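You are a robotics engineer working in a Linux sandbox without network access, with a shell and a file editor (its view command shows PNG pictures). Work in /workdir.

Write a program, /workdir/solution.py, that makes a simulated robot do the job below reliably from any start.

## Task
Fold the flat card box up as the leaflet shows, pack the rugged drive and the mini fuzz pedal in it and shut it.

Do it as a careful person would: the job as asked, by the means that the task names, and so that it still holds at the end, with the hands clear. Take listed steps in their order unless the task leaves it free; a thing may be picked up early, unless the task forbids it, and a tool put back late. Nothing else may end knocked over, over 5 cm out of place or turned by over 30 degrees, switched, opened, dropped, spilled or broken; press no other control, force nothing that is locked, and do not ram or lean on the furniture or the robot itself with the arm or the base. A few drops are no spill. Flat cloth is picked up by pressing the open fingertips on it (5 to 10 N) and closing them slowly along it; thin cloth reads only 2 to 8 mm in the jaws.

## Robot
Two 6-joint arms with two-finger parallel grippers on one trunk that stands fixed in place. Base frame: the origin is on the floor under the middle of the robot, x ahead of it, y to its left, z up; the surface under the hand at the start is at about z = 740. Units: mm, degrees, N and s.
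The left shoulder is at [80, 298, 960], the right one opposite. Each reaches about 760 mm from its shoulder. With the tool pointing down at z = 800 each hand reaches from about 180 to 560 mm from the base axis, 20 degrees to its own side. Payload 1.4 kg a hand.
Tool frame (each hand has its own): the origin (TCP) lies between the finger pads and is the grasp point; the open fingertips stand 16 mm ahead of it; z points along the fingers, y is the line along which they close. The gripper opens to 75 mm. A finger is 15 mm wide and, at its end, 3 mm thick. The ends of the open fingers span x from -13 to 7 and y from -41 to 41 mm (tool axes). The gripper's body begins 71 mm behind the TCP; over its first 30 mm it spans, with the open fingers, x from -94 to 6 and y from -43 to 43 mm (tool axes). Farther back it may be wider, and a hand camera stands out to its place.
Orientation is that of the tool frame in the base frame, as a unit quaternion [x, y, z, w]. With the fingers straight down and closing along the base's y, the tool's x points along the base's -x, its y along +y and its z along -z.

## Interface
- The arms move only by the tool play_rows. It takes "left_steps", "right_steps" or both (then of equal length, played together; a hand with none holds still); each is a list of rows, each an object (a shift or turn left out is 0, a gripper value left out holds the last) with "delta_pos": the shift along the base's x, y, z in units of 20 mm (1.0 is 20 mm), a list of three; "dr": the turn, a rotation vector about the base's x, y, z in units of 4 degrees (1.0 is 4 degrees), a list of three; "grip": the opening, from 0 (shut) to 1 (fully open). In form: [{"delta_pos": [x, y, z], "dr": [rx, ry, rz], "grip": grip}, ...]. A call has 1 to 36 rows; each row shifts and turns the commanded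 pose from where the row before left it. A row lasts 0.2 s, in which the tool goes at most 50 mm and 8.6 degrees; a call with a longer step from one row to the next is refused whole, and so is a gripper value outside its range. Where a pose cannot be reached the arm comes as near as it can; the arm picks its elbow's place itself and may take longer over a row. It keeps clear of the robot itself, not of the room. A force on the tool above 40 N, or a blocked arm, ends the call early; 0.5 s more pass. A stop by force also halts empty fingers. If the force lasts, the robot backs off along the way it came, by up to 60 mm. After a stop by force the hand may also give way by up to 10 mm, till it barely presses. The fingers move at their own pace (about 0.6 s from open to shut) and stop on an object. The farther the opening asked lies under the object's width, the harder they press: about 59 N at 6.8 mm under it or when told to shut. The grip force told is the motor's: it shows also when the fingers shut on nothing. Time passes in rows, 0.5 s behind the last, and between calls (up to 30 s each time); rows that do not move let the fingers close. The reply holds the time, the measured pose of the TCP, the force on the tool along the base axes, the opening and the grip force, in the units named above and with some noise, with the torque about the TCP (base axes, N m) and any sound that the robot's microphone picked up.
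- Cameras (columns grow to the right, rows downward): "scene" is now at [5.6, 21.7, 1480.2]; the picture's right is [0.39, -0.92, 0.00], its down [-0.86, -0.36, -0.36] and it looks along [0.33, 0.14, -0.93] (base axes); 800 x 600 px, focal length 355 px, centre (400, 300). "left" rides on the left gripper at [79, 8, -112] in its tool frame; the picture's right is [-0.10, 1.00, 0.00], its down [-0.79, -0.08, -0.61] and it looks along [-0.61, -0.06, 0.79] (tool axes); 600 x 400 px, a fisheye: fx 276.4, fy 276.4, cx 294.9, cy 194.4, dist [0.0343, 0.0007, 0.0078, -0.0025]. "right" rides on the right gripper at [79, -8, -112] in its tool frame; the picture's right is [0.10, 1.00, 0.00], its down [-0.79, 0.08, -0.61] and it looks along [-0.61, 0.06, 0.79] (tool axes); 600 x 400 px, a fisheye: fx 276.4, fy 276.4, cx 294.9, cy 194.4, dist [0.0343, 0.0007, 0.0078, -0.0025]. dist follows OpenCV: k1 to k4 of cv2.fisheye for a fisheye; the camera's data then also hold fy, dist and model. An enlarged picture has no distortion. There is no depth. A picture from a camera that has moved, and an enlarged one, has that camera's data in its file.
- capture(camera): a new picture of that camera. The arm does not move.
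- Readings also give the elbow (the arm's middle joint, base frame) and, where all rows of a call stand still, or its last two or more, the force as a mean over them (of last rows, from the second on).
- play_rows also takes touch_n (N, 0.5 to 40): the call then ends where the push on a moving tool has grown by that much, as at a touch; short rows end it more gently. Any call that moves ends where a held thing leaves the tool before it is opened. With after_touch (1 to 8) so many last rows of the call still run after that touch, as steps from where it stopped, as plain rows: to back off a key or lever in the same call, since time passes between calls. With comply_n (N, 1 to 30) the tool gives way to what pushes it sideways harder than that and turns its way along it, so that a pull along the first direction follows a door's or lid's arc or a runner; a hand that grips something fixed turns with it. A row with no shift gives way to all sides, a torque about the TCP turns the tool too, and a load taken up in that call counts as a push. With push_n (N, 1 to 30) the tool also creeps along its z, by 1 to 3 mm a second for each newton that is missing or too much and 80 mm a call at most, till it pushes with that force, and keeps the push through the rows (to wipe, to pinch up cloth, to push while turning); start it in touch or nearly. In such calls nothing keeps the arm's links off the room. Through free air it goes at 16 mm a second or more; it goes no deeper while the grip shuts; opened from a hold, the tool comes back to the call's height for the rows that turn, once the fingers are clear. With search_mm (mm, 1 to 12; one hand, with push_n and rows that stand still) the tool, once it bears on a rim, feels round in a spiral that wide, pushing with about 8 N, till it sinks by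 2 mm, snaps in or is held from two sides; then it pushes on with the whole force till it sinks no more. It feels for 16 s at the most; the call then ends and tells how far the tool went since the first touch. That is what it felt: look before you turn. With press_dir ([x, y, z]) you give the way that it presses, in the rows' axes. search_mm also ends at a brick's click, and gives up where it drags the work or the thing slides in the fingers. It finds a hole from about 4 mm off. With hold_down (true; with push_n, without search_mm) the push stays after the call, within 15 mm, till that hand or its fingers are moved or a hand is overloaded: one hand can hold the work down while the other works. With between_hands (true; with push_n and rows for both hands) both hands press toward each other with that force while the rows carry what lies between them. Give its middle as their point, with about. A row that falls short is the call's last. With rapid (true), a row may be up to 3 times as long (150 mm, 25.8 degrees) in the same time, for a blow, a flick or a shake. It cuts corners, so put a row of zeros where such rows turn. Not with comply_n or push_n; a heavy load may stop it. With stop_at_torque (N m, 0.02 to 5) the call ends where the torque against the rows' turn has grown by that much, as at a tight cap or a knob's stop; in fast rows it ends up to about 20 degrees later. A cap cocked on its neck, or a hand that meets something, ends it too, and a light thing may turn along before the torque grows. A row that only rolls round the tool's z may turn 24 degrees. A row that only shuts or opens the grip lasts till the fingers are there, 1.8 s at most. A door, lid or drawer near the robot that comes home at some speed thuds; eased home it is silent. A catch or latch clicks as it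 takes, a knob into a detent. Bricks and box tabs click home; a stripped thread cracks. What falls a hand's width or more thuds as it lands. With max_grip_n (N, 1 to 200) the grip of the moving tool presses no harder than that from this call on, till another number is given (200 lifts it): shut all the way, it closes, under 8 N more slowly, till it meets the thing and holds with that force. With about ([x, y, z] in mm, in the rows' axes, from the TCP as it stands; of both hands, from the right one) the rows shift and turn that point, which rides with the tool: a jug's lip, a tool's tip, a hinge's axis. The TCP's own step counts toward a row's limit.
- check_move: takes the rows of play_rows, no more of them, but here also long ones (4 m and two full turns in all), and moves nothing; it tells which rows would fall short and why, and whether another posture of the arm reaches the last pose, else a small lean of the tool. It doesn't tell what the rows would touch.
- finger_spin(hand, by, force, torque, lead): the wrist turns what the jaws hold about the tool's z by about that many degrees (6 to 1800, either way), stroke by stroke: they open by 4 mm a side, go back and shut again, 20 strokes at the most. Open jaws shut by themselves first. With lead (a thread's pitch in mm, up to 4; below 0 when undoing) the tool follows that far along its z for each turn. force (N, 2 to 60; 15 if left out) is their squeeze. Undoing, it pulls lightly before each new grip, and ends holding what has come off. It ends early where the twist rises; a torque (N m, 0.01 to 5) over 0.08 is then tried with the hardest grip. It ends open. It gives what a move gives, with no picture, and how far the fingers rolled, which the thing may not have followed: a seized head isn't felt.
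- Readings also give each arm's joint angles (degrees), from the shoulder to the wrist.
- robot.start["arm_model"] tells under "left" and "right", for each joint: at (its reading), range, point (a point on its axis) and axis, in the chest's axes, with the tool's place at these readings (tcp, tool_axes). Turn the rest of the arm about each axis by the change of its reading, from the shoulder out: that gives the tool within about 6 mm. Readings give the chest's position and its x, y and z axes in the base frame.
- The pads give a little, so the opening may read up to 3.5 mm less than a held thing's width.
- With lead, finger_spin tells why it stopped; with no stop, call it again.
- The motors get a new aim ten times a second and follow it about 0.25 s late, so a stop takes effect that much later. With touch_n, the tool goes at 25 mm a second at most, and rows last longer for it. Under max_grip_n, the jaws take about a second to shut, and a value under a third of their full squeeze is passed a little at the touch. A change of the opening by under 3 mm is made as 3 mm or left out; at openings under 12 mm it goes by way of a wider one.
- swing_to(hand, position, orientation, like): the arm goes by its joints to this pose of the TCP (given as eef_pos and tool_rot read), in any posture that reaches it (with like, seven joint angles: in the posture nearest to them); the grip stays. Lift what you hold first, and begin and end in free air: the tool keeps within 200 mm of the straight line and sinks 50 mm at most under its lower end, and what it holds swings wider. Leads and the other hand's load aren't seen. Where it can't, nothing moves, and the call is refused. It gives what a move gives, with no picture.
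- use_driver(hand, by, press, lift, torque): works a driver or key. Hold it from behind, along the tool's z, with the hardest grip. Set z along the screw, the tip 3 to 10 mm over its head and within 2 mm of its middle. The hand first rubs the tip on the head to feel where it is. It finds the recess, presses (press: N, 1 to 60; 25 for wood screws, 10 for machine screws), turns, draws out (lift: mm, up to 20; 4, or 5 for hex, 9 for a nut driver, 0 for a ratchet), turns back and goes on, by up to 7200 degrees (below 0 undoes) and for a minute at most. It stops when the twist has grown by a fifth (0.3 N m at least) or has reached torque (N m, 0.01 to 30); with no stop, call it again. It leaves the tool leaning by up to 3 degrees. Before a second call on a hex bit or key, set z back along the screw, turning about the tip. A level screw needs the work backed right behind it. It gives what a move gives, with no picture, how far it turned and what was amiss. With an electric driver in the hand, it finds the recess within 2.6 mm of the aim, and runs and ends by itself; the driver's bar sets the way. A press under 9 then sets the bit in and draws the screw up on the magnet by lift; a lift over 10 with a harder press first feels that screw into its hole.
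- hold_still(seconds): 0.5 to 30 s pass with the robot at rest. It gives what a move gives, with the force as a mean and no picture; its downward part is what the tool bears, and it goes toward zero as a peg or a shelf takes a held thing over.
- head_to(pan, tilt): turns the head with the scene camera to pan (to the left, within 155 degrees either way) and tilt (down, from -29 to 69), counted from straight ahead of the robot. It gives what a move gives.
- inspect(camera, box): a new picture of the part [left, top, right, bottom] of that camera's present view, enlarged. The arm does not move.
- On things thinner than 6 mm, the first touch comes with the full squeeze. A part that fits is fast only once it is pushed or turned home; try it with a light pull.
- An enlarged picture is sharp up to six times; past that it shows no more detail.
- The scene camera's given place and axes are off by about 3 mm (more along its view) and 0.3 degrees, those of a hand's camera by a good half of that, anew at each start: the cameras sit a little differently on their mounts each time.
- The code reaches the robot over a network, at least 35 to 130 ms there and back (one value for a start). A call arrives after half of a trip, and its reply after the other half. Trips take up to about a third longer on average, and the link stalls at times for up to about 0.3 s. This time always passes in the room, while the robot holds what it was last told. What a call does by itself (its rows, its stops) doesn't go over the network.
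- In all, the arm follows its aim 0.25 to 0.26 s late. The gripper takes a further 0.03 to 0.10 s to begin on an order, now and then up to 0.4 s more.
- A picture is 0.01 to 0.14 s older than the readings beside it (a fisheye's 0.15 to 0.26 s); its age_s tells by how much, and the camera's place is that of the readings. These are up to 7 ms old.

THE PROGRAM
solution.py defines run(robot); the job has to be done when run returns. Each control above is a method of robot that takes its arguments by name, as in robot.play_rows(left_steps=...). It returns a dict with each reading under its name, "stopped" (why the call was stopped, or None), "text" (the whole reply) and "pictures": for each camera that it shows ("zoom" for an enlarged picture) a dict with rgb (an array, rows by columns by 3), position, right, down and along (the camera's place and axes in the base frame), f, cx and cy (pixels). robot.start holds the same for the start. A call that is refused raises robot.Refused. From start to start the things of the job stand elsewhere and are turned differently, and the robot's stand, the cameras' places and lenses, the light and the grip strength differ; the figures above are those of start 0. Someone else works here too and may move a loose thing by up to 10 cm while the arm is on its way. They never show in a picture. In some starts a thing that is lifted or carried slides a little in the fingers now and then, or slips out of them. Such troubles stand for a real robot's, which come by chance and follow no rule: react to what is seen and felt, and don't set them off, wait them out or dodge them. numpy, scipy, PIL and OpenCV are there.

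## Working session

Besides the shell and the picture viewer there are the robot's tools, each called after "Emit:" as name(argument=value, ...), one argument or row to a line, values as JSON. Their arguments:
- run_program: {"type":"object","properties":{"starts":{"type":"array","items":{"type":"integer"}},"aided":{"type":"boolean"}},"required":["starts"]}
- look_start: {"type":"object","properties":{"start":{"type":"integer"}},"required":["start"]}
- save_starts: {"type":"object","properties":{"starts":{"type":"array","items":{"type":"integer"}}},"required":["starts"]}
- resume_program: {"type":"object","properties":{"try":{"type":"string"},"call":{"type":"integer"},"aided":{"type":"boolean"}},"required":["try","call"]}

Start 0 reads:
t: 0.0
left_eef_pos: [334.0, 271.1, 1023.3]
left_tool_rot: [0.003, 1.0, 0.004, 0.007]
left_ft_force: [0.2, 0.5, -0.6]
left_wrist_torque: [0.0, -0.04, 0.02]
left_gripper_width: 75.0
left_finger_force: 0.0
left_joint angles: [5.5, 10.5, 0.0, 83.0, 85.7, 90.4, 5.2]
left_elbow: [128.0, 293.0, 1220.0]
right_eef_pos: [286.3, -420.7, 981.5]
right_tool_rot: [0.005, 1.0, -0.002, -0.012]
right_ft_force: [1.0, -0.6, 0.1]
right_wrist_torque: [0.0, 0.03, -0.02]
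right_gripper_width: 75.0
right_finger_force: 0.1
right_joint angles: [-23.8, 6.3, 0.0, 97.9, 77.0, 90.8, -23.1]
right_elbow: [105.2, -319.9, 1221.9]
chest position: [-0.1, 0.0, 960.3]
chest axes: [[1.0, 0.0004, 0.0], [-0.0004, 1.0, 0.0], [0.0, 0.0, 1.0]]
head pan, tilt: [22.8, 68.8]
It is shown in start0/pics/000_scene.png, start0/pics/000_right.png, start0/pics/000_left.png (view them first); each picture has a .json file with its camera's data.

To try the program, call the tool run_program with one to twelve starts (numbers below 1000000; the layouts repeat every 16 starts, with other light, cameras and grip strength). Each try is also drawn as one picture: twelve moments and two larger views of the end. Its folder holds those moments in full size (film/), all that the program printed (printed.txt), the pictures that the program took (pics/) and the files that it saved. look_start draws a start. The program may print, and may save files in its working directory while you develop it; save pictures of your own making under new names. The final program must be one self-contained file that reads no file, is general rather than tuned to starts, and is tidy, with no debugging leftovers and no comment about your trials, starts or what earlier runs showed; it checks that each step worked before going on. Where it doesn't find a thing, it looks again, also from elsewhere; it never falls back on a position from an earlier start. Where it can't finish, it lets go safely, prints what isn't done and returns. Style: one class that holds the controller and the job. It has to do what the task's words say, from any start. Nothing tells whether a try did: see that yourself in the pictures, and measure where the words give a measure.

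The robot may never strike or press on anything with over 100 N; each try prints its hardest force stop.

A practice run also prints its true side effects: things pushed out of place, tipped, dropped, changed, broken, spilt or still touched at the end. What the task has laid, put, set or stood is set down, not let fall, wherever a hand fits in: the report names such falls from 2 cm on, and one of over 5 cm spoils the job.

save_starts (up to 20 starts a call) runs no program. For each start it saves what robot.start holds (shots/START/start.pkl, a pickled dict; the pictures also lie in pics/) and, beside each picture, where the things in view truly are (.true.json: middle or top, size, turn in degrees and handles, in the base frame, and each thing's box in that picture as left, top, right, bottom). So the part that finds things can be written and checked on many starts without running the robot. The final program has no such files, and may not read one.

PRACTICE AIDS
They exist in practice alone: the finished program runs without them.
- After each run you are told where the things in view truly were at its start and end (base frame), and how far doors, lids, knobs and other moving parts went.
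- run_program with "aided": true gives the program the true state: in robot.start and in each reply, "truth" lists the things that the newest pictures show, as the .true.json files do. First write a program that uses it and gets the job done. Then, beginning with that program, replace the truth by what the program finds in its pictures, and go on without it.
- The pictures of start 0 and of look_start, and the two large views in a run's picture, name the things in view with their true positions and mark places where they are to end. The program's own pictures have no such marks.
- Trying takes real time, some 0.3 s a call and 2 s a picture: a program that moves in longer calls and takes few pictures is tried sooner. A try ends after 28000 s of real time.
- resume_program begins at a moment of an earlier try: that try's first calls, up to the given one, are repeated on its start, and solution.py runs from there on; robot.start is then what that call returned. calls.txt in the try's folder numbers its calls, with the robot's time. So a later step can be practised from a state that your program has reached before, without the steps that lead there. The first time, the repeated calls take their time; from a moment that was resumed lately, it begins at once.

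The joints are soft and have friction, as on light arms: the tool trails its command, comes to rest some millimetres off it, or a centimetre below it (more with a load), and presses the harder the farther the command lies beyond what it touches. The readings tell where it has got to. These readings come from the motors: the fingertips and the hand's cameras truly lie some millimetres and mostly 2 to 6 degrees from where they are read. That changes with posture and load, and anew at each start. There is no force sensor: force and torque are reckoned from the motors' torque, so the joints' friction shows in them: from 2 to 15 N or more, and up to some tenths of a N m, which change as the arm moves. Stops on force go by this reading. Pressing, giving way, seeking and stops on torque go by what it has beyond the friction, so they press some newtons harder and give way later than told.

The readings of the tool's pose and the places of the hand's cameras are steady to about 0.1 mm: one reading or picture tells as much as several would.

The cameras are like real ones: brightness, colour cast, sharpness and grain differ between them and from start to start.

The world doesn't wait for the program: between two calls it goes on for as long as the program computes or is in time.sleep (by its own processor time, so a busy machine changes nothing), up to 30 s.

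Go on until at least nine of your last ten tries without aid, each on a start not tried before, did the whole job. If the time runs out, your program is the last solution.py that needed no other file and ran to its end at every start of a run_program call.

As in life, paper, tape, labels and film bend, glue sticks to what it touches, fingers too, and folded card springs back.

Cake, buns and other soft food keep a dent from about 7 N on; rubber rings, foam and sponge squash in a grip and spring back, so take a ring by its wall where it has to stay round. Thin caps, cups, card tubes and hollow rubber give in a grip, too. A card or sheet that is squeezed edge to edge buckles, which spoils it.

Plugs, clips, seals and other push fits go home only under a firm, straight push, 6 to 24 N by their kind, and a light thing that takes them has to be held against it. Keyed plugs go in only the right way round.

```bash
cd /workdir && ls -laR . | head -50 && cat start0/pics/*.json && nproc && free -g && python3 -c "import cv2, scipy, numpy; print(cv2.__version__, scipy.__version__, numpy.__version__)"; pip list 2>/dev/null
```

```text
.:
total 16
drwxr-xr-x  4 agent agent 4096 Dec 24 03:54 .
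drwxr-xr-x 22 root  root  4096 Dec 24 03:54 ..
drwxr-xr-x  2 agent agent 4096 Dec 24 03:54 pics
drwxr-xr-x  3 agent agent 4096 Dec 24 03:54 start0

./pics:
total 8
drwxr-xr-x 2 agent agent 4096 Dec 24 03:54 .
drwxr-xr-x 4 agent agent 4096 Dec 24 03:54 ..

./start0:
total 12
drwxr-xr-x 3 agent agent 4096 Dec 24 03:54 .
drwxr-xr-x 4 agent agent 4096 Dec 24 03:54 ..
drwxr-xr-x 2 agent agent 4096 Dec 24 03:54 pics

./start0/pics:
total 1352
drwxr-xr-x 2 agent agent   4096 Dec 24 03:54 .
drwxr-xr-x 3 agent agent   4096 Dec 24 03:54 ..
-rw-r--r-- 1 agent agent    272 Jan  1  1970 000_left.json
-rw-r--r-- 1 agent agent 326544 Jan  1  1970 000_left.png
-rw-r--r-- 1 agent agent    270 Jan  1  1970 000_right.json
-rw-r--r-- 1 agent agent 349231 Jan  1  1970 000_right.png
-rw-r--r-- 1 agent agent    192 Jan  1  1970 000_scene.json
-rw-r--r-- 1 agent agent 679997 Jan  1  1970 000_scene.png
{"position": [253.6, 279.5, 1135.7], "right": [0.1038, 0.9946, 0.0062], "down": [0.778, -0.0851, 0.6224], "along": [0.6196, -0.0598, -0.7827], "f": 276.4, "cx": 294.9, "cy": 194.4, "fy": 276.4, "dist": [0.0343, 0.0007, 0.0078, -0.0025], "model": "fisheye", "age_s": 0.217}{"position": [209.4, -427.2, 1096.1], "right": [-0.087, 0.9962, -0.0027], "down": [0.8028, 0.0717, 0.5918], "along": [0.5899, 0.0493, -0.806], "f": 276.4, "cx": 294.9, "cy": 194.4, "fy": 276.4, "dist": [0.0343, 0.0007, 0.0078, -0.0025], "model": "fisheye", "age_s": 0.2}{"position": [5.6, 21.7, 1480.2], "right": [0.3882, -0.9216, 0.0], "down": [-0.8589, -0.3619, -0.3624], "along": [0.3339, 0.1407, -0.932], "f": 355.3, "cx": 400.0, "cy": 300.0, "age_s": 0.126}2
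               total        used        free      shared  buff/cache   available
Mem:               3           0           3           0           0           3
Swap:              0           0           0
4.12.0 1.16.1 2.3.5
```

View /workdir/start0/pics/000_scene.png

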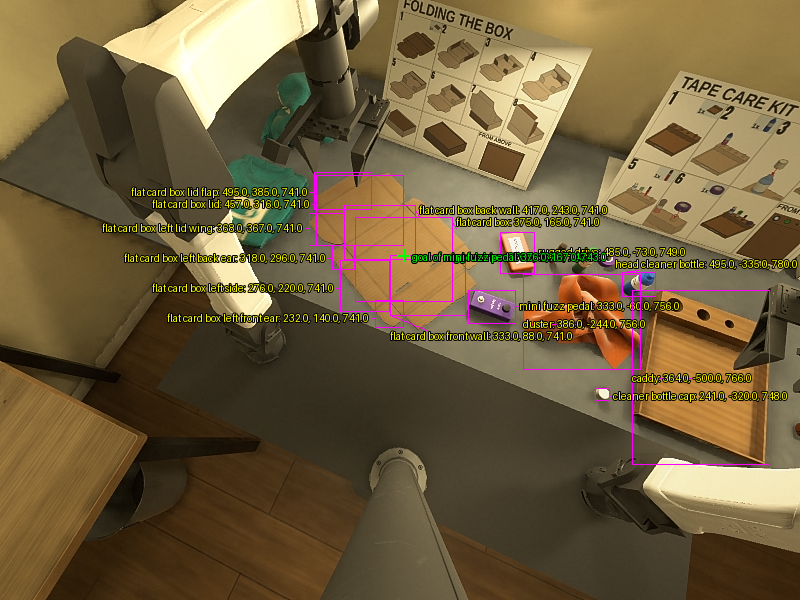

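View /workdir/start0/pics/000_right.png

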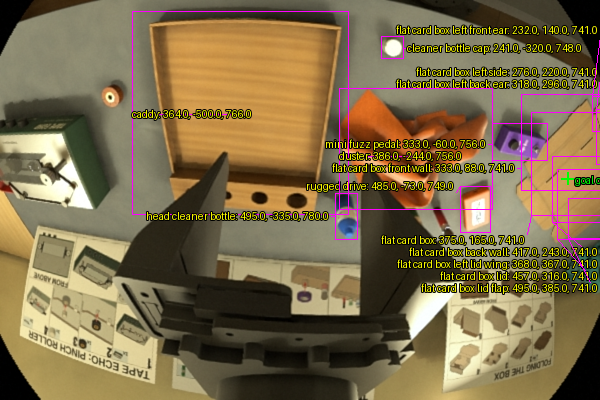

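View /workdir/start0/pics/000_left.png

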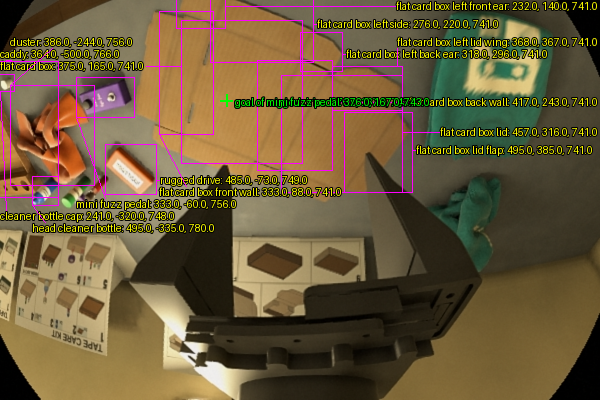

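Emit:
save_starts(
  starts=[0,1,2,3,4,5,6,7,8,9,10,11,12,13,14,15],
)

```text
shots/0: start.pkl, pics/000_scene.true.json, pics/000_right.true.json, pics/000_left.true.json
shots/1: start.pkl, pics/000_scene.true.json, pics/000_right.true.json, pics/000_left.true.json
shots/2: start.pkl, pics/000_scene.true.json, pics/000_right.true.json, pics/000_left.true.json
shots/3: start.pkl, pics/000_scene.true.json, pics/000_right.true.json, pics/000_left.true.json
shots/4: start.pkl, pics/000_scene.true.json, pics/000_right.true.json, pics/000_left.true.json
shots/5: start.pkl, pics/000_scene.true.json, pics/000_right.true.json, pics/000_left.true.json
shots/6: start.pkl, pics/000_scene.true.json, pics/000_right.true.json, pics/000_left.true.json
shots/7: start.pkl, pics/000_scene.true.json, pics/000_right.true.json, pics/000_left.true.json
shots/8: start.pkl, pics/000_scene.true.json, pics/000_right.true.json, pics/000_left.true.json
shots/9: start.pkl, pics/000_scene.true.json, pics/000_right.true.json, pics/000_left.true.json
shots/10: start.pkl, pics/000_scene.true.json, pics/000_right.true.json, pics/000_left.true.json
shots/11: start.pkl, pics/000_scene.true.json, pics/000_right.true.json, pics/000_left.true.json
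shots/12: start.pkl, pics/000_scene.true.json, pics/000_right.true.json, pics/000_left.true.json
shots/13: start.pkl, pics/000_scene.true.json, pics/000_right.true.json, pics/000_left.true.json
shots/14: start.pkl, pics/000_scene.true.json, pics/000_right.true.json, pics/000_left.true.json
shots/15: start.pkl, pics/000_scene.true.json, pics/000_right.true.json, pics/000_left.true.json
```

```bash
cd /workdir && cat > solution.py <<'EOF'
import numpy as np, json, pickle
def run(robot):
    s = robot.start
    print({k:v for k,v in s.items() if k not in ('pictures',)})
    r = robot.inspect(camera='scene', box=[370,0,600,200])
    print(r['text'])
    print({k:v for k,v in r['pictures']['zoom'].items() if k!='rgb'}, r['pictures']['zoom']['rgb'].shape)
    r = robot.head_to(pan=5, tilt=40)
    print(r['text'])
    r = robot.capture(camera='scene')
    print(r['text'])
    r = robot.head_to(pan=22.8, tilt=68.8)
    r = robot.inspect(camera='scene', box=[290,160,540,340])
    r = robot.inspect(camera='scene', box=[380,0,490,85])
    r = robot.inspect(camera='scene', box=[470,30,590,120])
    r = robot.inspect(camera='scene', box=[380,50,490,135])
    r = robot.inspect(camera='scene', box=[450,70,570,160])
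    r = robot.inspect(camera='scene', box=[380,95,490,180])
EOF
```

```text
(no output)
```

Emit:
run_program(
  starts=[0],
  aided=true,
)

```text
start 0: the program ran to its end; ended at 3 s after 10 calls; force stops 0; side effects: none; picture: runs/002_start0/film.png
truly, at the start (base frame, mm): flat card box middle [375.0, 165.0, 741.0], turned -29.0 degrees; rugged drive middle [485.0, -73.0, 749.0], turned -58.0 degrees; flat card box inside top [376.0, 167.0, 743.0], turned -29.0 degrees; mini fuzz pedal middle [333.0, -60.0, 756.0], turned -179.0 degrees; cleaner bottle cap middle [241.0, -320.0, 748.0], turned 90.0 degrees; caddy middle [364.0, -500.0, 766.0], turned -90.0 degrees; flat card box left back ear middle [318.0, 296.0, 741.0], turned to 0.0 degrees (shut 90.0, open 0.0); flat card box left side middle [276.0, 220.0, 741.0], turned to 0.0 degrees (shut 90.0, open 0.0); flat card box back wall middle [417.0, 243.0, 741.0], turned to -0.0 degrees (shut 90.0, open 0.0); flat card box left lid wing middle [368.0, 367.0, 741.0], turned to 0.0 degrees (shut 90.0, open 0.0); duster middle [386.0, -244.0, 756.0], its own corners [[372.0, -128.0, 742.0], [313.0, -217.0, 741.0], [302.0, -337.0, 741.0], [454.0, -250.0, 741.0]], 29% lying open; head cleaner bottle middle [495.0, -335.0, 780.0], turned -90.0 degrees; flat card box lid middle [457.0, 316.0, 741.0], turned to 0.0 degrees (shut 90.0, open 0.0); flat card box left front ear middle [232.0, 140.0, 741.0], turned to -0.0 degrees (shut 90.0, open 0.0); flat card box front wall middle [333.0, 88.0, 741.0], turned to -0.0 degrees (shut 90.0, open 0.0); flat card box lid flap middle [495.0, 385.0, 741.0], turned to 0.0 degrees (shut 90.0, open 0.0)
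truly, at the end (base frame, mm): flat card box middle [375.0, 165.0, 741.0], turned -29.0 degrees; rugged drive middle [485.0, -73.0, 749.0], turned -58.0 degrees; flat card box inside top [376.0, 167.0, 743.0], turned -29.0 degrees; mini fuzz pedal middle [333.0, -60.0, 756.0], turned -179.0 degrees; cleaner bottle cap middle [241.0, -320.0, 748.0], turned 90.0 degrees; caddy middle [364.0, -500.0, 766.0], turned -90.0 degrees; flat card box left back ear middle [318.0, 296.0, 741.0], turned to 0.0 degrees (shut 90.0, open 0.0); flat card box left side middle [276.0, 220.0, 741.0], turned to 0.0 degrees (shut 90.0, open 0.0); flat card box back wall middle [417.0, 243.0, 741.0], turned to -0.0 degrees (shut 90.0, open 0.0); flat card box left lid wing middle [368.0, 367.0, 741.0], turned to 0.0 degrees (shut 90.0, open 0.0); duster middle [386.0, -244.0, 756.0], its own corners [[372.0, -128.0, 742.0], [313.0, -217.0, 741.0], [302.0, -337.0, 741.0], [454.0, -250.0, 741.0]], 29% lying open; head cleaner bottle middle [495.0, -335.0, 780.0], turned -90.0 degrees; flat card box lid middle [457.0, 316.0, 741.0], turned to 0.0 degrees (shut 90.0, open 0.0); flat card box left front ear middle [232.0, 140.0, 741.0], turned to -0.0 degrees (shut 90.0, open 0.0); flat card box front wall middle [333.0, 88.0, 741.0], turned to -0.0 degrees (shut 90.0, open 0.0); flat card box lid flap middle [495.0, 385.0, 741.0], turned to 0.0 degrees (shut 90.0, open 0.0)
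truly, parts that move: flat card box left back ear turns from 90 (shut) to 0 (open) degrees: 0 at the start, 0 to 0 on the way, 0 at the end; flat card box left side turns from 90 (shut) to 0 (open) degrees: 0 at the start, 0 to 0 on the way, 0 at the end; flat card box back wall turns from 90 (shut) to 0 (open) degrees: -0 at the start, -0 to -0 on the way, -0 at the end; flat card box left lid wing turns from 90 (shut) to 0 (open) degrees: 0 at the start, 0 to 0 on the way, 0 at the end; flat card box lid turns from 90 (shut) to 0 (open) degrees: 0 at the start, 0 to 0 on the way, 0 at the end; flat card box left front ear turns from 90 (shut) to 0 (open) degrees: -0 at the start, -0 to -0 on the way, -0 at the end; flat card box front wall turns from 90 (shut) to 0 (open) degrees: -0 at the start, -0 to -0 on the way, -0 at the end; flat card box lid flap turns from 90 (shut) to 0 (open) degrees: 0 at the start, 0 to 0 on the way, 0 at the end
41.0], 'now': 0.0, 'shut_open': [90.0, 0.0]}], 'arm_model': {'left': {'at': [5.52, 10.5, 0.0, 83.03, 85.68, 90.43, 5.15], 'range': [[-148.0, 173.0], [-88.0, 118.0], [0.0, 0.0], [2.0, 175.0], [-88.0, 88.0], [2.0, 178.0], [-118.0, 118.0]], 'point': [[60.0, 300.0, -40.9], [79.9, 298.1, 0.0], [79.9, 298.1, 0.0], [127.8, 293.4, 259.6], [374.9, 269.5, 304.4], [415.2, 265.7, 230.9], [376.4, 269.7, 195.1]], 'axis': [[0.0, 0.0, -1.0], [0.0962, 0.9954, 0.0], [0.0, 0.0, 0.0], [0.0962, 0.9954, 0.0], [0.0962, 0.9954, 0.0], [0.9953, -0.0962, 0.0137], [-0.0144, -0.0062, 0.9999]], 'slides': [False, False, False, False, False, False, False], 'tcp': [334.3, 270.8, 63.5], 'tool_axes': [[-0.9999, 0.0064, -0.0144], [0.0064, 1.0, 0.0063], [0.0144, 0.0062, -0.9999]]}, 'right': {'at': [-23.76, 6.27, 0.0, 97.91, 77.01, 90.75, -23.14], 'range': [[-148.0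, 173.0], [-88.0, 118.0], [0.0, 0.0], [2.0, 175.0], [-88.0, 88.0], [2.0, 178.0], [-118.0, 118.0]], 'point': [[60.0, -300.0, -40.9], [78.3, -308.0, 0.0], [78.3, -308.0, 0.0], [104.7, -319.6, 262.4], [335.5, -421.3, 260.6], [370.3, -436.6, 185.8], [333.3, -420.8, 151.3]], 'axis': [[0.0, 0.0, 1.0], [0.4029, 0.9152, 0.0], [0.0, 0.0, 0.0], [0.4029, 0.9152, 0.0], [0.4029, 0.9152, 0.0], [-0.915, 0.4029, 0.0208], [-0.0243, -0.0036, -0.9997]], 'slides': [False, False, False, False, False, False, False], 'tcp': [286.1, -420.8, 21.4], 'tool_axes': [[-0.9997, 0.0107, 0.0243], [0.0106, 0.9999, -0.0039], [-0.0243, -0.0036, -0.9997]]}}}
3.00 times; it has an f, cx and cy of its own
{'position': array([   5.6,   21.7, 1480.2]), 'right': array([ 0.3879, -0.9217,  0.    ]), 'down': array([-0.859 , -0.3616, -0.3624]), 'along': array([ 0.334 ,  0.1406, -0.932 ]), 'f': 1065.9, 'cx': 145.0, 'cy': 900.0, 'age_s': 0.119} (600, 800, 3)
t: 1.4
left_eef_pos: [334.2, 271.2, 1023.2]
left_tool_rot: [0.003, 1.0, 0.004, 0.007]
left_ft_force: [0.9, 0.4, -0.6]
left_wrist_torque: [0.01, 0.0, 0.03]
left_gripper_width: 75.0
left_finger_force: 0.0
left_joint angles: [5.5, 10.5, 0.0, 83.0, 85.7, 90.4, 5.1]
left_elbow: [128.0, 293.0, 1220.0]
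right_eef_pos: [286.1, -420.8, 981.5]
right_tool_rot: [0.005, 1.0, -0.002, -0.012]
right_ft_force: [-0.4, 0.4, 0.0]
right_wrist_torque: [0.0, -0.05, -0.01]
right_gripper_width: 75.0
right_finger_force: 0.1
right_joint angles: [-23.7, 6.3, 0.0, 97.9, 77.0, 90.8, -23.1]
right_elbow: [105.2, -319.9, 1221.9]
chest position: [-0.1, 0.0, 960.3]
chest axes: [[1.0, 0.0, 0.0], [0.0, 1.0, 0.0], [0.0, 0.0, 1.0]]
head pan, tilt: [5.0, 40.0]
taken
```

```bash
cd /workdir && ls -R runs | head -50; cat runs/002_start0/printed.txt | head -c 9000; echo; cat runs/002_start0/calls.txt; python3 -m json.tool --compact shots/0/pics/000_scene.true.json
```

```text
runs:
002_start0

runs/002_start0:
calls.txt
film
film.png
pics
printed.txt
solution.py

runs/002_start0/film:
00_0s.png
01_0s.png
02_0s.png
03_1s.png
04_1s.png
05_1s.png
06_1s.png
07_1s.png
08_1s.png
09_3s.png
10_3s.png
11_3s.png

runs/002_start0/pics:
000_left.json
000_left.png
000_right.json
000_right.png
000_scene.json
000_scene.png
001_zoom.json
001_zoom.png
003_scene.json
003_scene.png
005_zoom.json
005_zoom.png
006_zoom.json
006_zoom.png
007_zoom.json
007_zoom.png
008_zoom.json
008_zoom.png
009_zoom.json
009_zoom.png
010_zoom.json
010_zoom.png
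{'stopped': None, 'text': 't: 0.0\nleft_eef_pos: [334.0, 271.1, 1023.3]\nleft_tool_rot: [0.003, 1.0, 0.004, 0.007]\nleft_ft_force: [0.2, 0.5, -0.6]\nleft_wrist_torque: [0.0, -0.04, 0.02]\nleft_gripper_width: 75.0\nleft_finger_force: 0.0\nleft_joint angles: [5.5, 10.5, 0.0, 83.0, 85.7, 90.4, 5.2]\nleft_elbow: [128.0, 293.0, 1220.0]\nright_eef_pos: [286.3, -420.7, 981.5]\nright_tool_rot: [0.005, 1.0, -0.002, -0.012]\nright_ft_force: [1.0, -0.6, 0.1]\nright_wrist_torque: [0.0, 0.03, -0.02]\nright_gripper_width: 75.0\nright_finger_force: 0.1\nright_joint angles: [-23.8, 6.3, 0.0, 97.9, 77.0, 90.8, -23.1]\nright_elbow: [105.2, -319.9, 1221.9]\nchest position: [-0.1, 0.0, 960.3]\nchest axes: [[1.0, 0.0004, 0.0], [-0.0004, 1.0, 0.0], [0.0, 0.0, 1.0]]\nhead pan, tilt: [22.8, 68.8]', 't': 0.0, 'left_eef_pos': [334.0, 271.1, 1023.3], 'left_tool_rot': [0.003, 1.0, 0.004, 0.007], 'left_ft_force': [0.2, 0.5, -0.6], 'left_wrist_torque': [0.0, -0.04, 0.02], 'left_gripper_width': 75.0, 'left_finger_force': 0.0, 'left_joint angles': [5.5, 10.5, 0.0, 83.0, 85.7, 90.4, 5.2], 'left_elbow': [128.0, 293.0, 1220.0], 'right_eef_pos': [286.3, -420.7, 981.5], 'right_tool_rot': [0.005, 1.0, -0.002, -0.012], 'right_ft_force': [1.0, -0.6, 0.1], 'right_wrist_torque': [0.0, 0.03, -0.02], 'right_gripper_width': 75.0, 'right_finger_force': 0.1, 'right_joint angles': [-23.8, 6.3, 0.0, 97.9, 77.0, 90.8, -23.1], 'right_elbow': [105.2, -319.9, 1221.9], 'chest position': [-0.1, 0.0, 960.3], 'chest axes': [[1.0, 0.0004, 0.0], [-0.0004, 1.0, 0.0], [0.0, 0.0, 1.0]], 'head pan, tilt': [22.8, 68.8], 'truth': [{'name': 'flat card box', 'centre': [375.0, 165.0, 741.0], 'size': [183.0, 133.0, 3.0], 'yaw': -29.0, 'tilt': 0, 'foot_top_z': [740.0, 743.0]}, {'name': 'rugged drive', 'centre': [485.0, -73.0, 749.0], 'size':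 [54.0, 96.0, 18.0], 'yaw': -58.0, 'tilt': 0, 'foot_top_z': [740.0, 758.0]}, {'name': 'flat card box inside', 'top': [376.0, 167.0, 743.0], 'size': [156.0, 96.0], 'yaw': -29.0}, {'name': 'mini fuzz pedal', 'centre': [333.0, -60.0, 756.0], 'size': [40.0, 92.0, 33.0], 'yaw': -179.0, 'tilt': 0, 'foot_top_z': [740.0, 773.0]}, {'name': 'cleaner bottle cap', 'centre': [241.0, -320.0, 748.0], 'size': [21.0, 21.0, 17.0], 'yaw': 90.0, 'tilt': 0, 'foot_top_z': [740.0, 757.0]}, {'name': 'caddy', 'centre': [364.0, -500.0, 766.0], 'size': [228.0, 276.0, 52.0], 'yaw': -90.0, 'tilt': 0, 'foot_top_z': [740.0, 792.0]}, {'name': 'flat card box left back ear', 'centre': [318.0, 296.0, 741.0], 'handles': [[334.0, 308.0, 741.0]], 'moves': 'turns', 'axis': [0.88, -0.48, 0.0], 'pivot': [305.0, 275.0, 741.0], 'now': 0.0, 'shut_open': [90.0, 0.0]}, {'name': 'flat card box left side', 'centre': [276.0, 220.0, 741.0], 'moves': 'turns', 'axis': [0.48, 0.88, 0.0], 'pivot': [295.0, 209.0, 741.0], 'now': 0.0, 'shut_open': [90.0, 0.0]}, {'name': 'flat card box back wall', 'centre': [417.0, 243.0, 741.0], 'moves': 'turns', 'axis': [0.88, -0.48, 0.0], 'pivot': [407.0, 224.0, 741.0], 'now': -0.0, 'shut_open': [90.0, 0.0]}, {'name': 'flat card box left lid wing', 'centre': [368.0, 367.0, 741.0], 'handles': [[363.0, 381.0, 741.0]], 'moves': 'turns', 'axis': [0.48, 0.88, 0.0], 'pivot': [381.0, 357.0, 741.0], 'now': 0.0, 'shut_open': [90.0, 0.0]}, {'name': 'duster', 'centre': [386.0, -244.0, 756.0], 'corners': [[311.0, -143.0, 746.0], [302.0, -337.0, 741.0], [487.0, -292.0, 759.0], [469.0, -192.0, 746.0]], 'top_z': 793.0, 'own_corners': [[372.0, -128.0, 742.0], [313.0, -217.0, 741.0], [302.0, -337.0, 741.0], [454.0, -250.0, 741.0]], 'lies_open': 0.29}, {'name': 'head cleaner bottle', 'centre': [495.0, -335.0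, 780.0], 'size': [30.0, 30.0, 80.0], 'yaw': -90.0, 'tilt': 0, 'foot_top_z': [740.0, 820.0]}, {'name': 'flat card box lid', 'centre': [457.0, 316.0, 741.0], 'moves': 'turns', 'axis': [0.88, -0.48, 0.0], 'pivot': [427.0, 261.0, 741.0], 'now': 0.0, 'shut_open': [90.0, 0.0]}, {'name': 'flat card box left front ear', 'centre': [232.0, 140.0, 741.0], 'handles': [[230.0, 118.0, 741.0]], 'moves': 'turns', 'axis': [-0.88, 0.48, 0.0], 'pivot': [245.0, 164.0, 741.0], 'now': -0.0, 'shut_open': [90.0, 0.0]}, {'name': 'flat card box front wall', 'centre': [333.0, 88.0, 741.0], 'moves': 'turns', 'axis': [-0.88, 0.48, 0.0], 'pivot': [343.0, 107.0, 741.0], 'now': -0.0, 'shut_open': [90.0, 0.0]}, {'name': 'flat card box lid flap', 'centre': [495.0, 385.0, 741.0], 'handles': [[499.0, 393.0, 741.0]], 'moves': 'turns', 'axis': [0.88, -0.48, 0.0], 'pivot': [486.0, 369.0, 741.0], 'now': 0.0, 'shut_open': [90.0, 0.0]}], 'arm_model': {'left': {'at': [5.52, 10.5, 0.0, 83.03, 85.68, 90.43, 5.15], 'range': [[-148.0, 173.0], [-88.0, 118.0], [0.0, 0.0], [2.0, 175.0], [-88.0, 88.0], [2.0, 178.0], [-118.0, 118.0]], 'point': [[60.0, 300.0, -40.9], [79.9, 298.1, 0.0], [79.9, 298.1, 0.0], [127.8, 293.4, 259.6], [374.9, 269.5, 304.4], [415.2, 265.7, 230.9], [376.4, 269.7, 195.1]], 'axis': [[0.0, 0.0, -1.0], [0.0962, 0.9954, 0.0], [0.0, 0.0, 0.0], [0.0962, 0.9954, 0.0], [0.0962, 0.9954, 0.0], [0.9953, -0.0962, 0.0137], [-0.0144, -0.0062, 0.9999]], 'slides': [False, False, False, False, False, False, False], 'tcp': [334.3, 270.8, 63.5], 'tool_axes': [[-0.9999, 0.0064, -0.0144], [0.0064, 1.0, 0.0063], [0.0144, 0.0062, -0.9999]]}, 'right': {'at': [-23.76, 6.27, 0.0, 97.91, 77.01, 90.75, -23.14], 'range': [[-148.0, 173.0], [-88.0, 118.0], [0.0, 0.0], [2.0, 175.0], [-88.0, 88.0], [2.0, 178.0], [-118.0, 118.0]],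 'point': [[60.0, -300.0, -40.9], [78.3, -308.0, 0.0], [78.3, -308.0, 0.0], [104.7, -319.6, 262.4], [335.5, -421.3, 260.6], [370.3, -436.6, 185.8], [333.3, -420.8, 151.3]], 'axis': [[0.0, 0.0, 1.0], [0.4029, 0.9152, 0.0], [0.0, 0.0, 0.0], [0.4029, 0.9152, 0.0], [0.4029, 0.9152, 0.0], [-0.915, 0.4029, 0.0208], [-0.0243, -0.0036, -0.9997]], 'slides': [False, False, False, False, False, False, False], 'tcp': [286.1, -420.8, 21.4], 'tool_axes': [[-0.9997, 0.0107, 0.0243], [0.0106, 0.9999, -0.0039], [-0.0243, -0.0036, -0.9997]]}}}
3.00 times; it has an f, cx and cy of its own
{'position': array([   5.6,   21.7, 1480.2]), 'right': array([ 0.3879, -0.9217,  0.    ]), 'down': array([-0.859 , -0.3616, -0.3624]), 'along': array([ 0.334 ,  0.1406, -0.932 ]), 'f': 1065.9, 'cx': 145.0, 'cy': 900.0, 'age_s': 0.119} (600, 800, 3)
t: 1.4
left_eef_pos: [334.2, 271.2, 1023.2]
left_tool_rot: [0.003, 1.0, 0.004, 0.007]
left_ft_force: [0.9, 0.4, -0.6]
left_wrist_torque: [0.01, 0.0, 0.03]
left_gripper_width: 75.0
left_finger_force: 0.0
left_joint angles: [5.5, 10.5, 0.0, 83.0, 85.7, 90.4, 5.1]
left_elbow: [128.0, 293.0, 1220.0]
right_eef_pos: [286.1, -420.8, 981.5]
right_tool_rot: [0.005, 1.0, -0.002, -0.012]
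right_ft_force: [-0.4, 0.4, 0.0]
right_wrist_torque: [0.0, -0.05, -0.01]
right_gripper_width: 75.0
right_finger_force: 0.1
right_joint angles: [-23.7, 6.3, 0.0, 97.9, 77.0, 90.8, -23.1]
right_elbow: [105.2, -319.9, 1221.9]
chest position: [-0.1, 0.0, 960.3]
chest axes: [[1.0, 0.0, 0.0], [0.0, 1.0, 0.0], [0.0, 0.0, 1.0]]
head pan, tilt: [5.0, 40.0]
taken

1 0.1 s inspect
2 1.4 s head_to
3 1.5 s capture
4 2.9 s head_to
5 2.9 s inspect
6 3.0 s inspect
7 3.1 s inspect
8 3.1 s inspect
9 3.2 s inspect
10 3.2 s inspect
{"time_s":0.0,"things":[{"name":"flat card box","centre":[375.0,165.0,741.0],"size":[183.0,133.0,3.0],"yaw":-29.0,"tilt":0,"foot_top_z":[740.0,743.0],"box":[355,217,452,301]},{"name":"rugged drive","centre":[485.0,-73.0,749.0],"size":[54.0,96.0,18.0],"yaw":-58.0,"tilt":0,"foot_top_z":[740.0,758.0],"box":[500,232,534,273]},{"name":"flat card box inside","top":[376.0,167.0,743.0],"size":[156.0,96.0],"yaw":-29.0},{"name":"mini fuzz pedal","centre":[333.0,-60.0,756.0],"size":[40.0,92.0,33.0],"yaw":-179.0,"tilt":0,"foot_top_z":[740.0,773.0],"box":[468,290,515,323]},{"name":"cleaner bottle cap","centre":[241.0,-320.0,748.0],"size":[21.0,21.0,17.0],"yaw":90.0,"tilt":0,"foot_top_z":[740.0,757.0],"box":[595,388,609,400]},{"name":"caddy","centre":[364.0,-500.0,766.0],"size":[228.0,276.0,52.0],"yaw":-90.0,"tilt":0,"foot_top_z":[740.0,792.0],"box":[632,290,769,464]},{"name":"flat card box left back ear","centre":[318.0,296.0,741.0],"handles":[[334.0,308.0,741.0]],"moves":"turns","axis":[0.88,-0.48,0.0],"pivot":[305.0,275.0,741.0],"now":0.0,"shut_open":[90.0,0.0],"box":[332,245,354,269]},{"name":"flat card box left side","centre":[276.0,220.0,741.0],"moves":"turns","axis":[0.48,0.88,0.0],"pivot":[295.0,209.0,741.0],"now":0.0,"shut_open":[90.0,0.0],"box":[340,260,389,311]},{"name":"flat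 card box back wall","centre":[417.0,243.0,741.0],"moves":"turns","axis":[0.88,-0.48,0.0],"pivot":[407.0,224.0,741.0],"now":-0.0,"shut_open":[90.0,0.0],"box":[344,205,415,259]},{"name":"flat card box left lid wing","centre":[368.0,367.0,741.0],"handles":[[363.0,381.0,741.0]],"moves":"turns","axis":[0.48,0.88,0.0],"pivot":[381.0,357.0,741.0],"now":0.0,"shut_open":[90.0,0.0],"box":[309,213,344,245]},{"name":"duster","centre":[386.0,-244.0,756.0],"corners":[[311.0,-143.0,746.0],[302.0,-337.0,741.0],[487.0,-292.0,759.0],[469.0,-192.0,746.0]],"top_z":793.0,"own_corners":[[372.0,-128.0,742.0],[313.0,-217.0,741.0],[302.0,-337.0,741.0],[454.0,-250.0,741.0]],"lies_open":0.29,"box":[523,274,640,369]},{"name":"head cleaner bottle","centre":[495.0,-335.0,780.0],"size":[30.0,30.0,80.0],"yaw":-90.0,"tilt":0,"foot_top_z":[740.0,820.0],"box":[622,272,655,296]},{"name":"flat card box lid","centre":[457.0,316.0,741.0],"moves":"turns","axis":[0.88,-0.48,0.0],"pivot":[427.0,261.0,741.0],"now":0.0,"shut_open":[90.0,0.0],"box":[316,175,403,245]},{"name":"flat card box left front ear","centre":[232.0,140.0,741.0],"handles":[[230.0,118.0,741.0]],"moves":"turns","axis":[-0.88,0.48,0.0],"pivot":[245.0,164.0,741.0],"now":-0.0,"shut_open":[90.0,0.0],"box":[375,300,403,327]},{"name":"flat card box front wall","centre":[333.0,88.0,741.0],"moves":"turns","axis":[-0.88,0.48,0.0],"pivot":[343.0,107.0,741.0],"now":-0.0,"shut_open":[90.0,0.0],"box":[390,255,465,315]},{"name":"flat card box lid flap","centre":[495.0,385.0,741.0],"handles":[[499.0,393.0,741.0]],"moves":"turns","axis":[0.88,-0.48,0.0],"pivot":[486.0,369.0,741.0],"now":0.0,"shut_open":[90.0,0.0],"box":[314,172,371,209]}]}
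```

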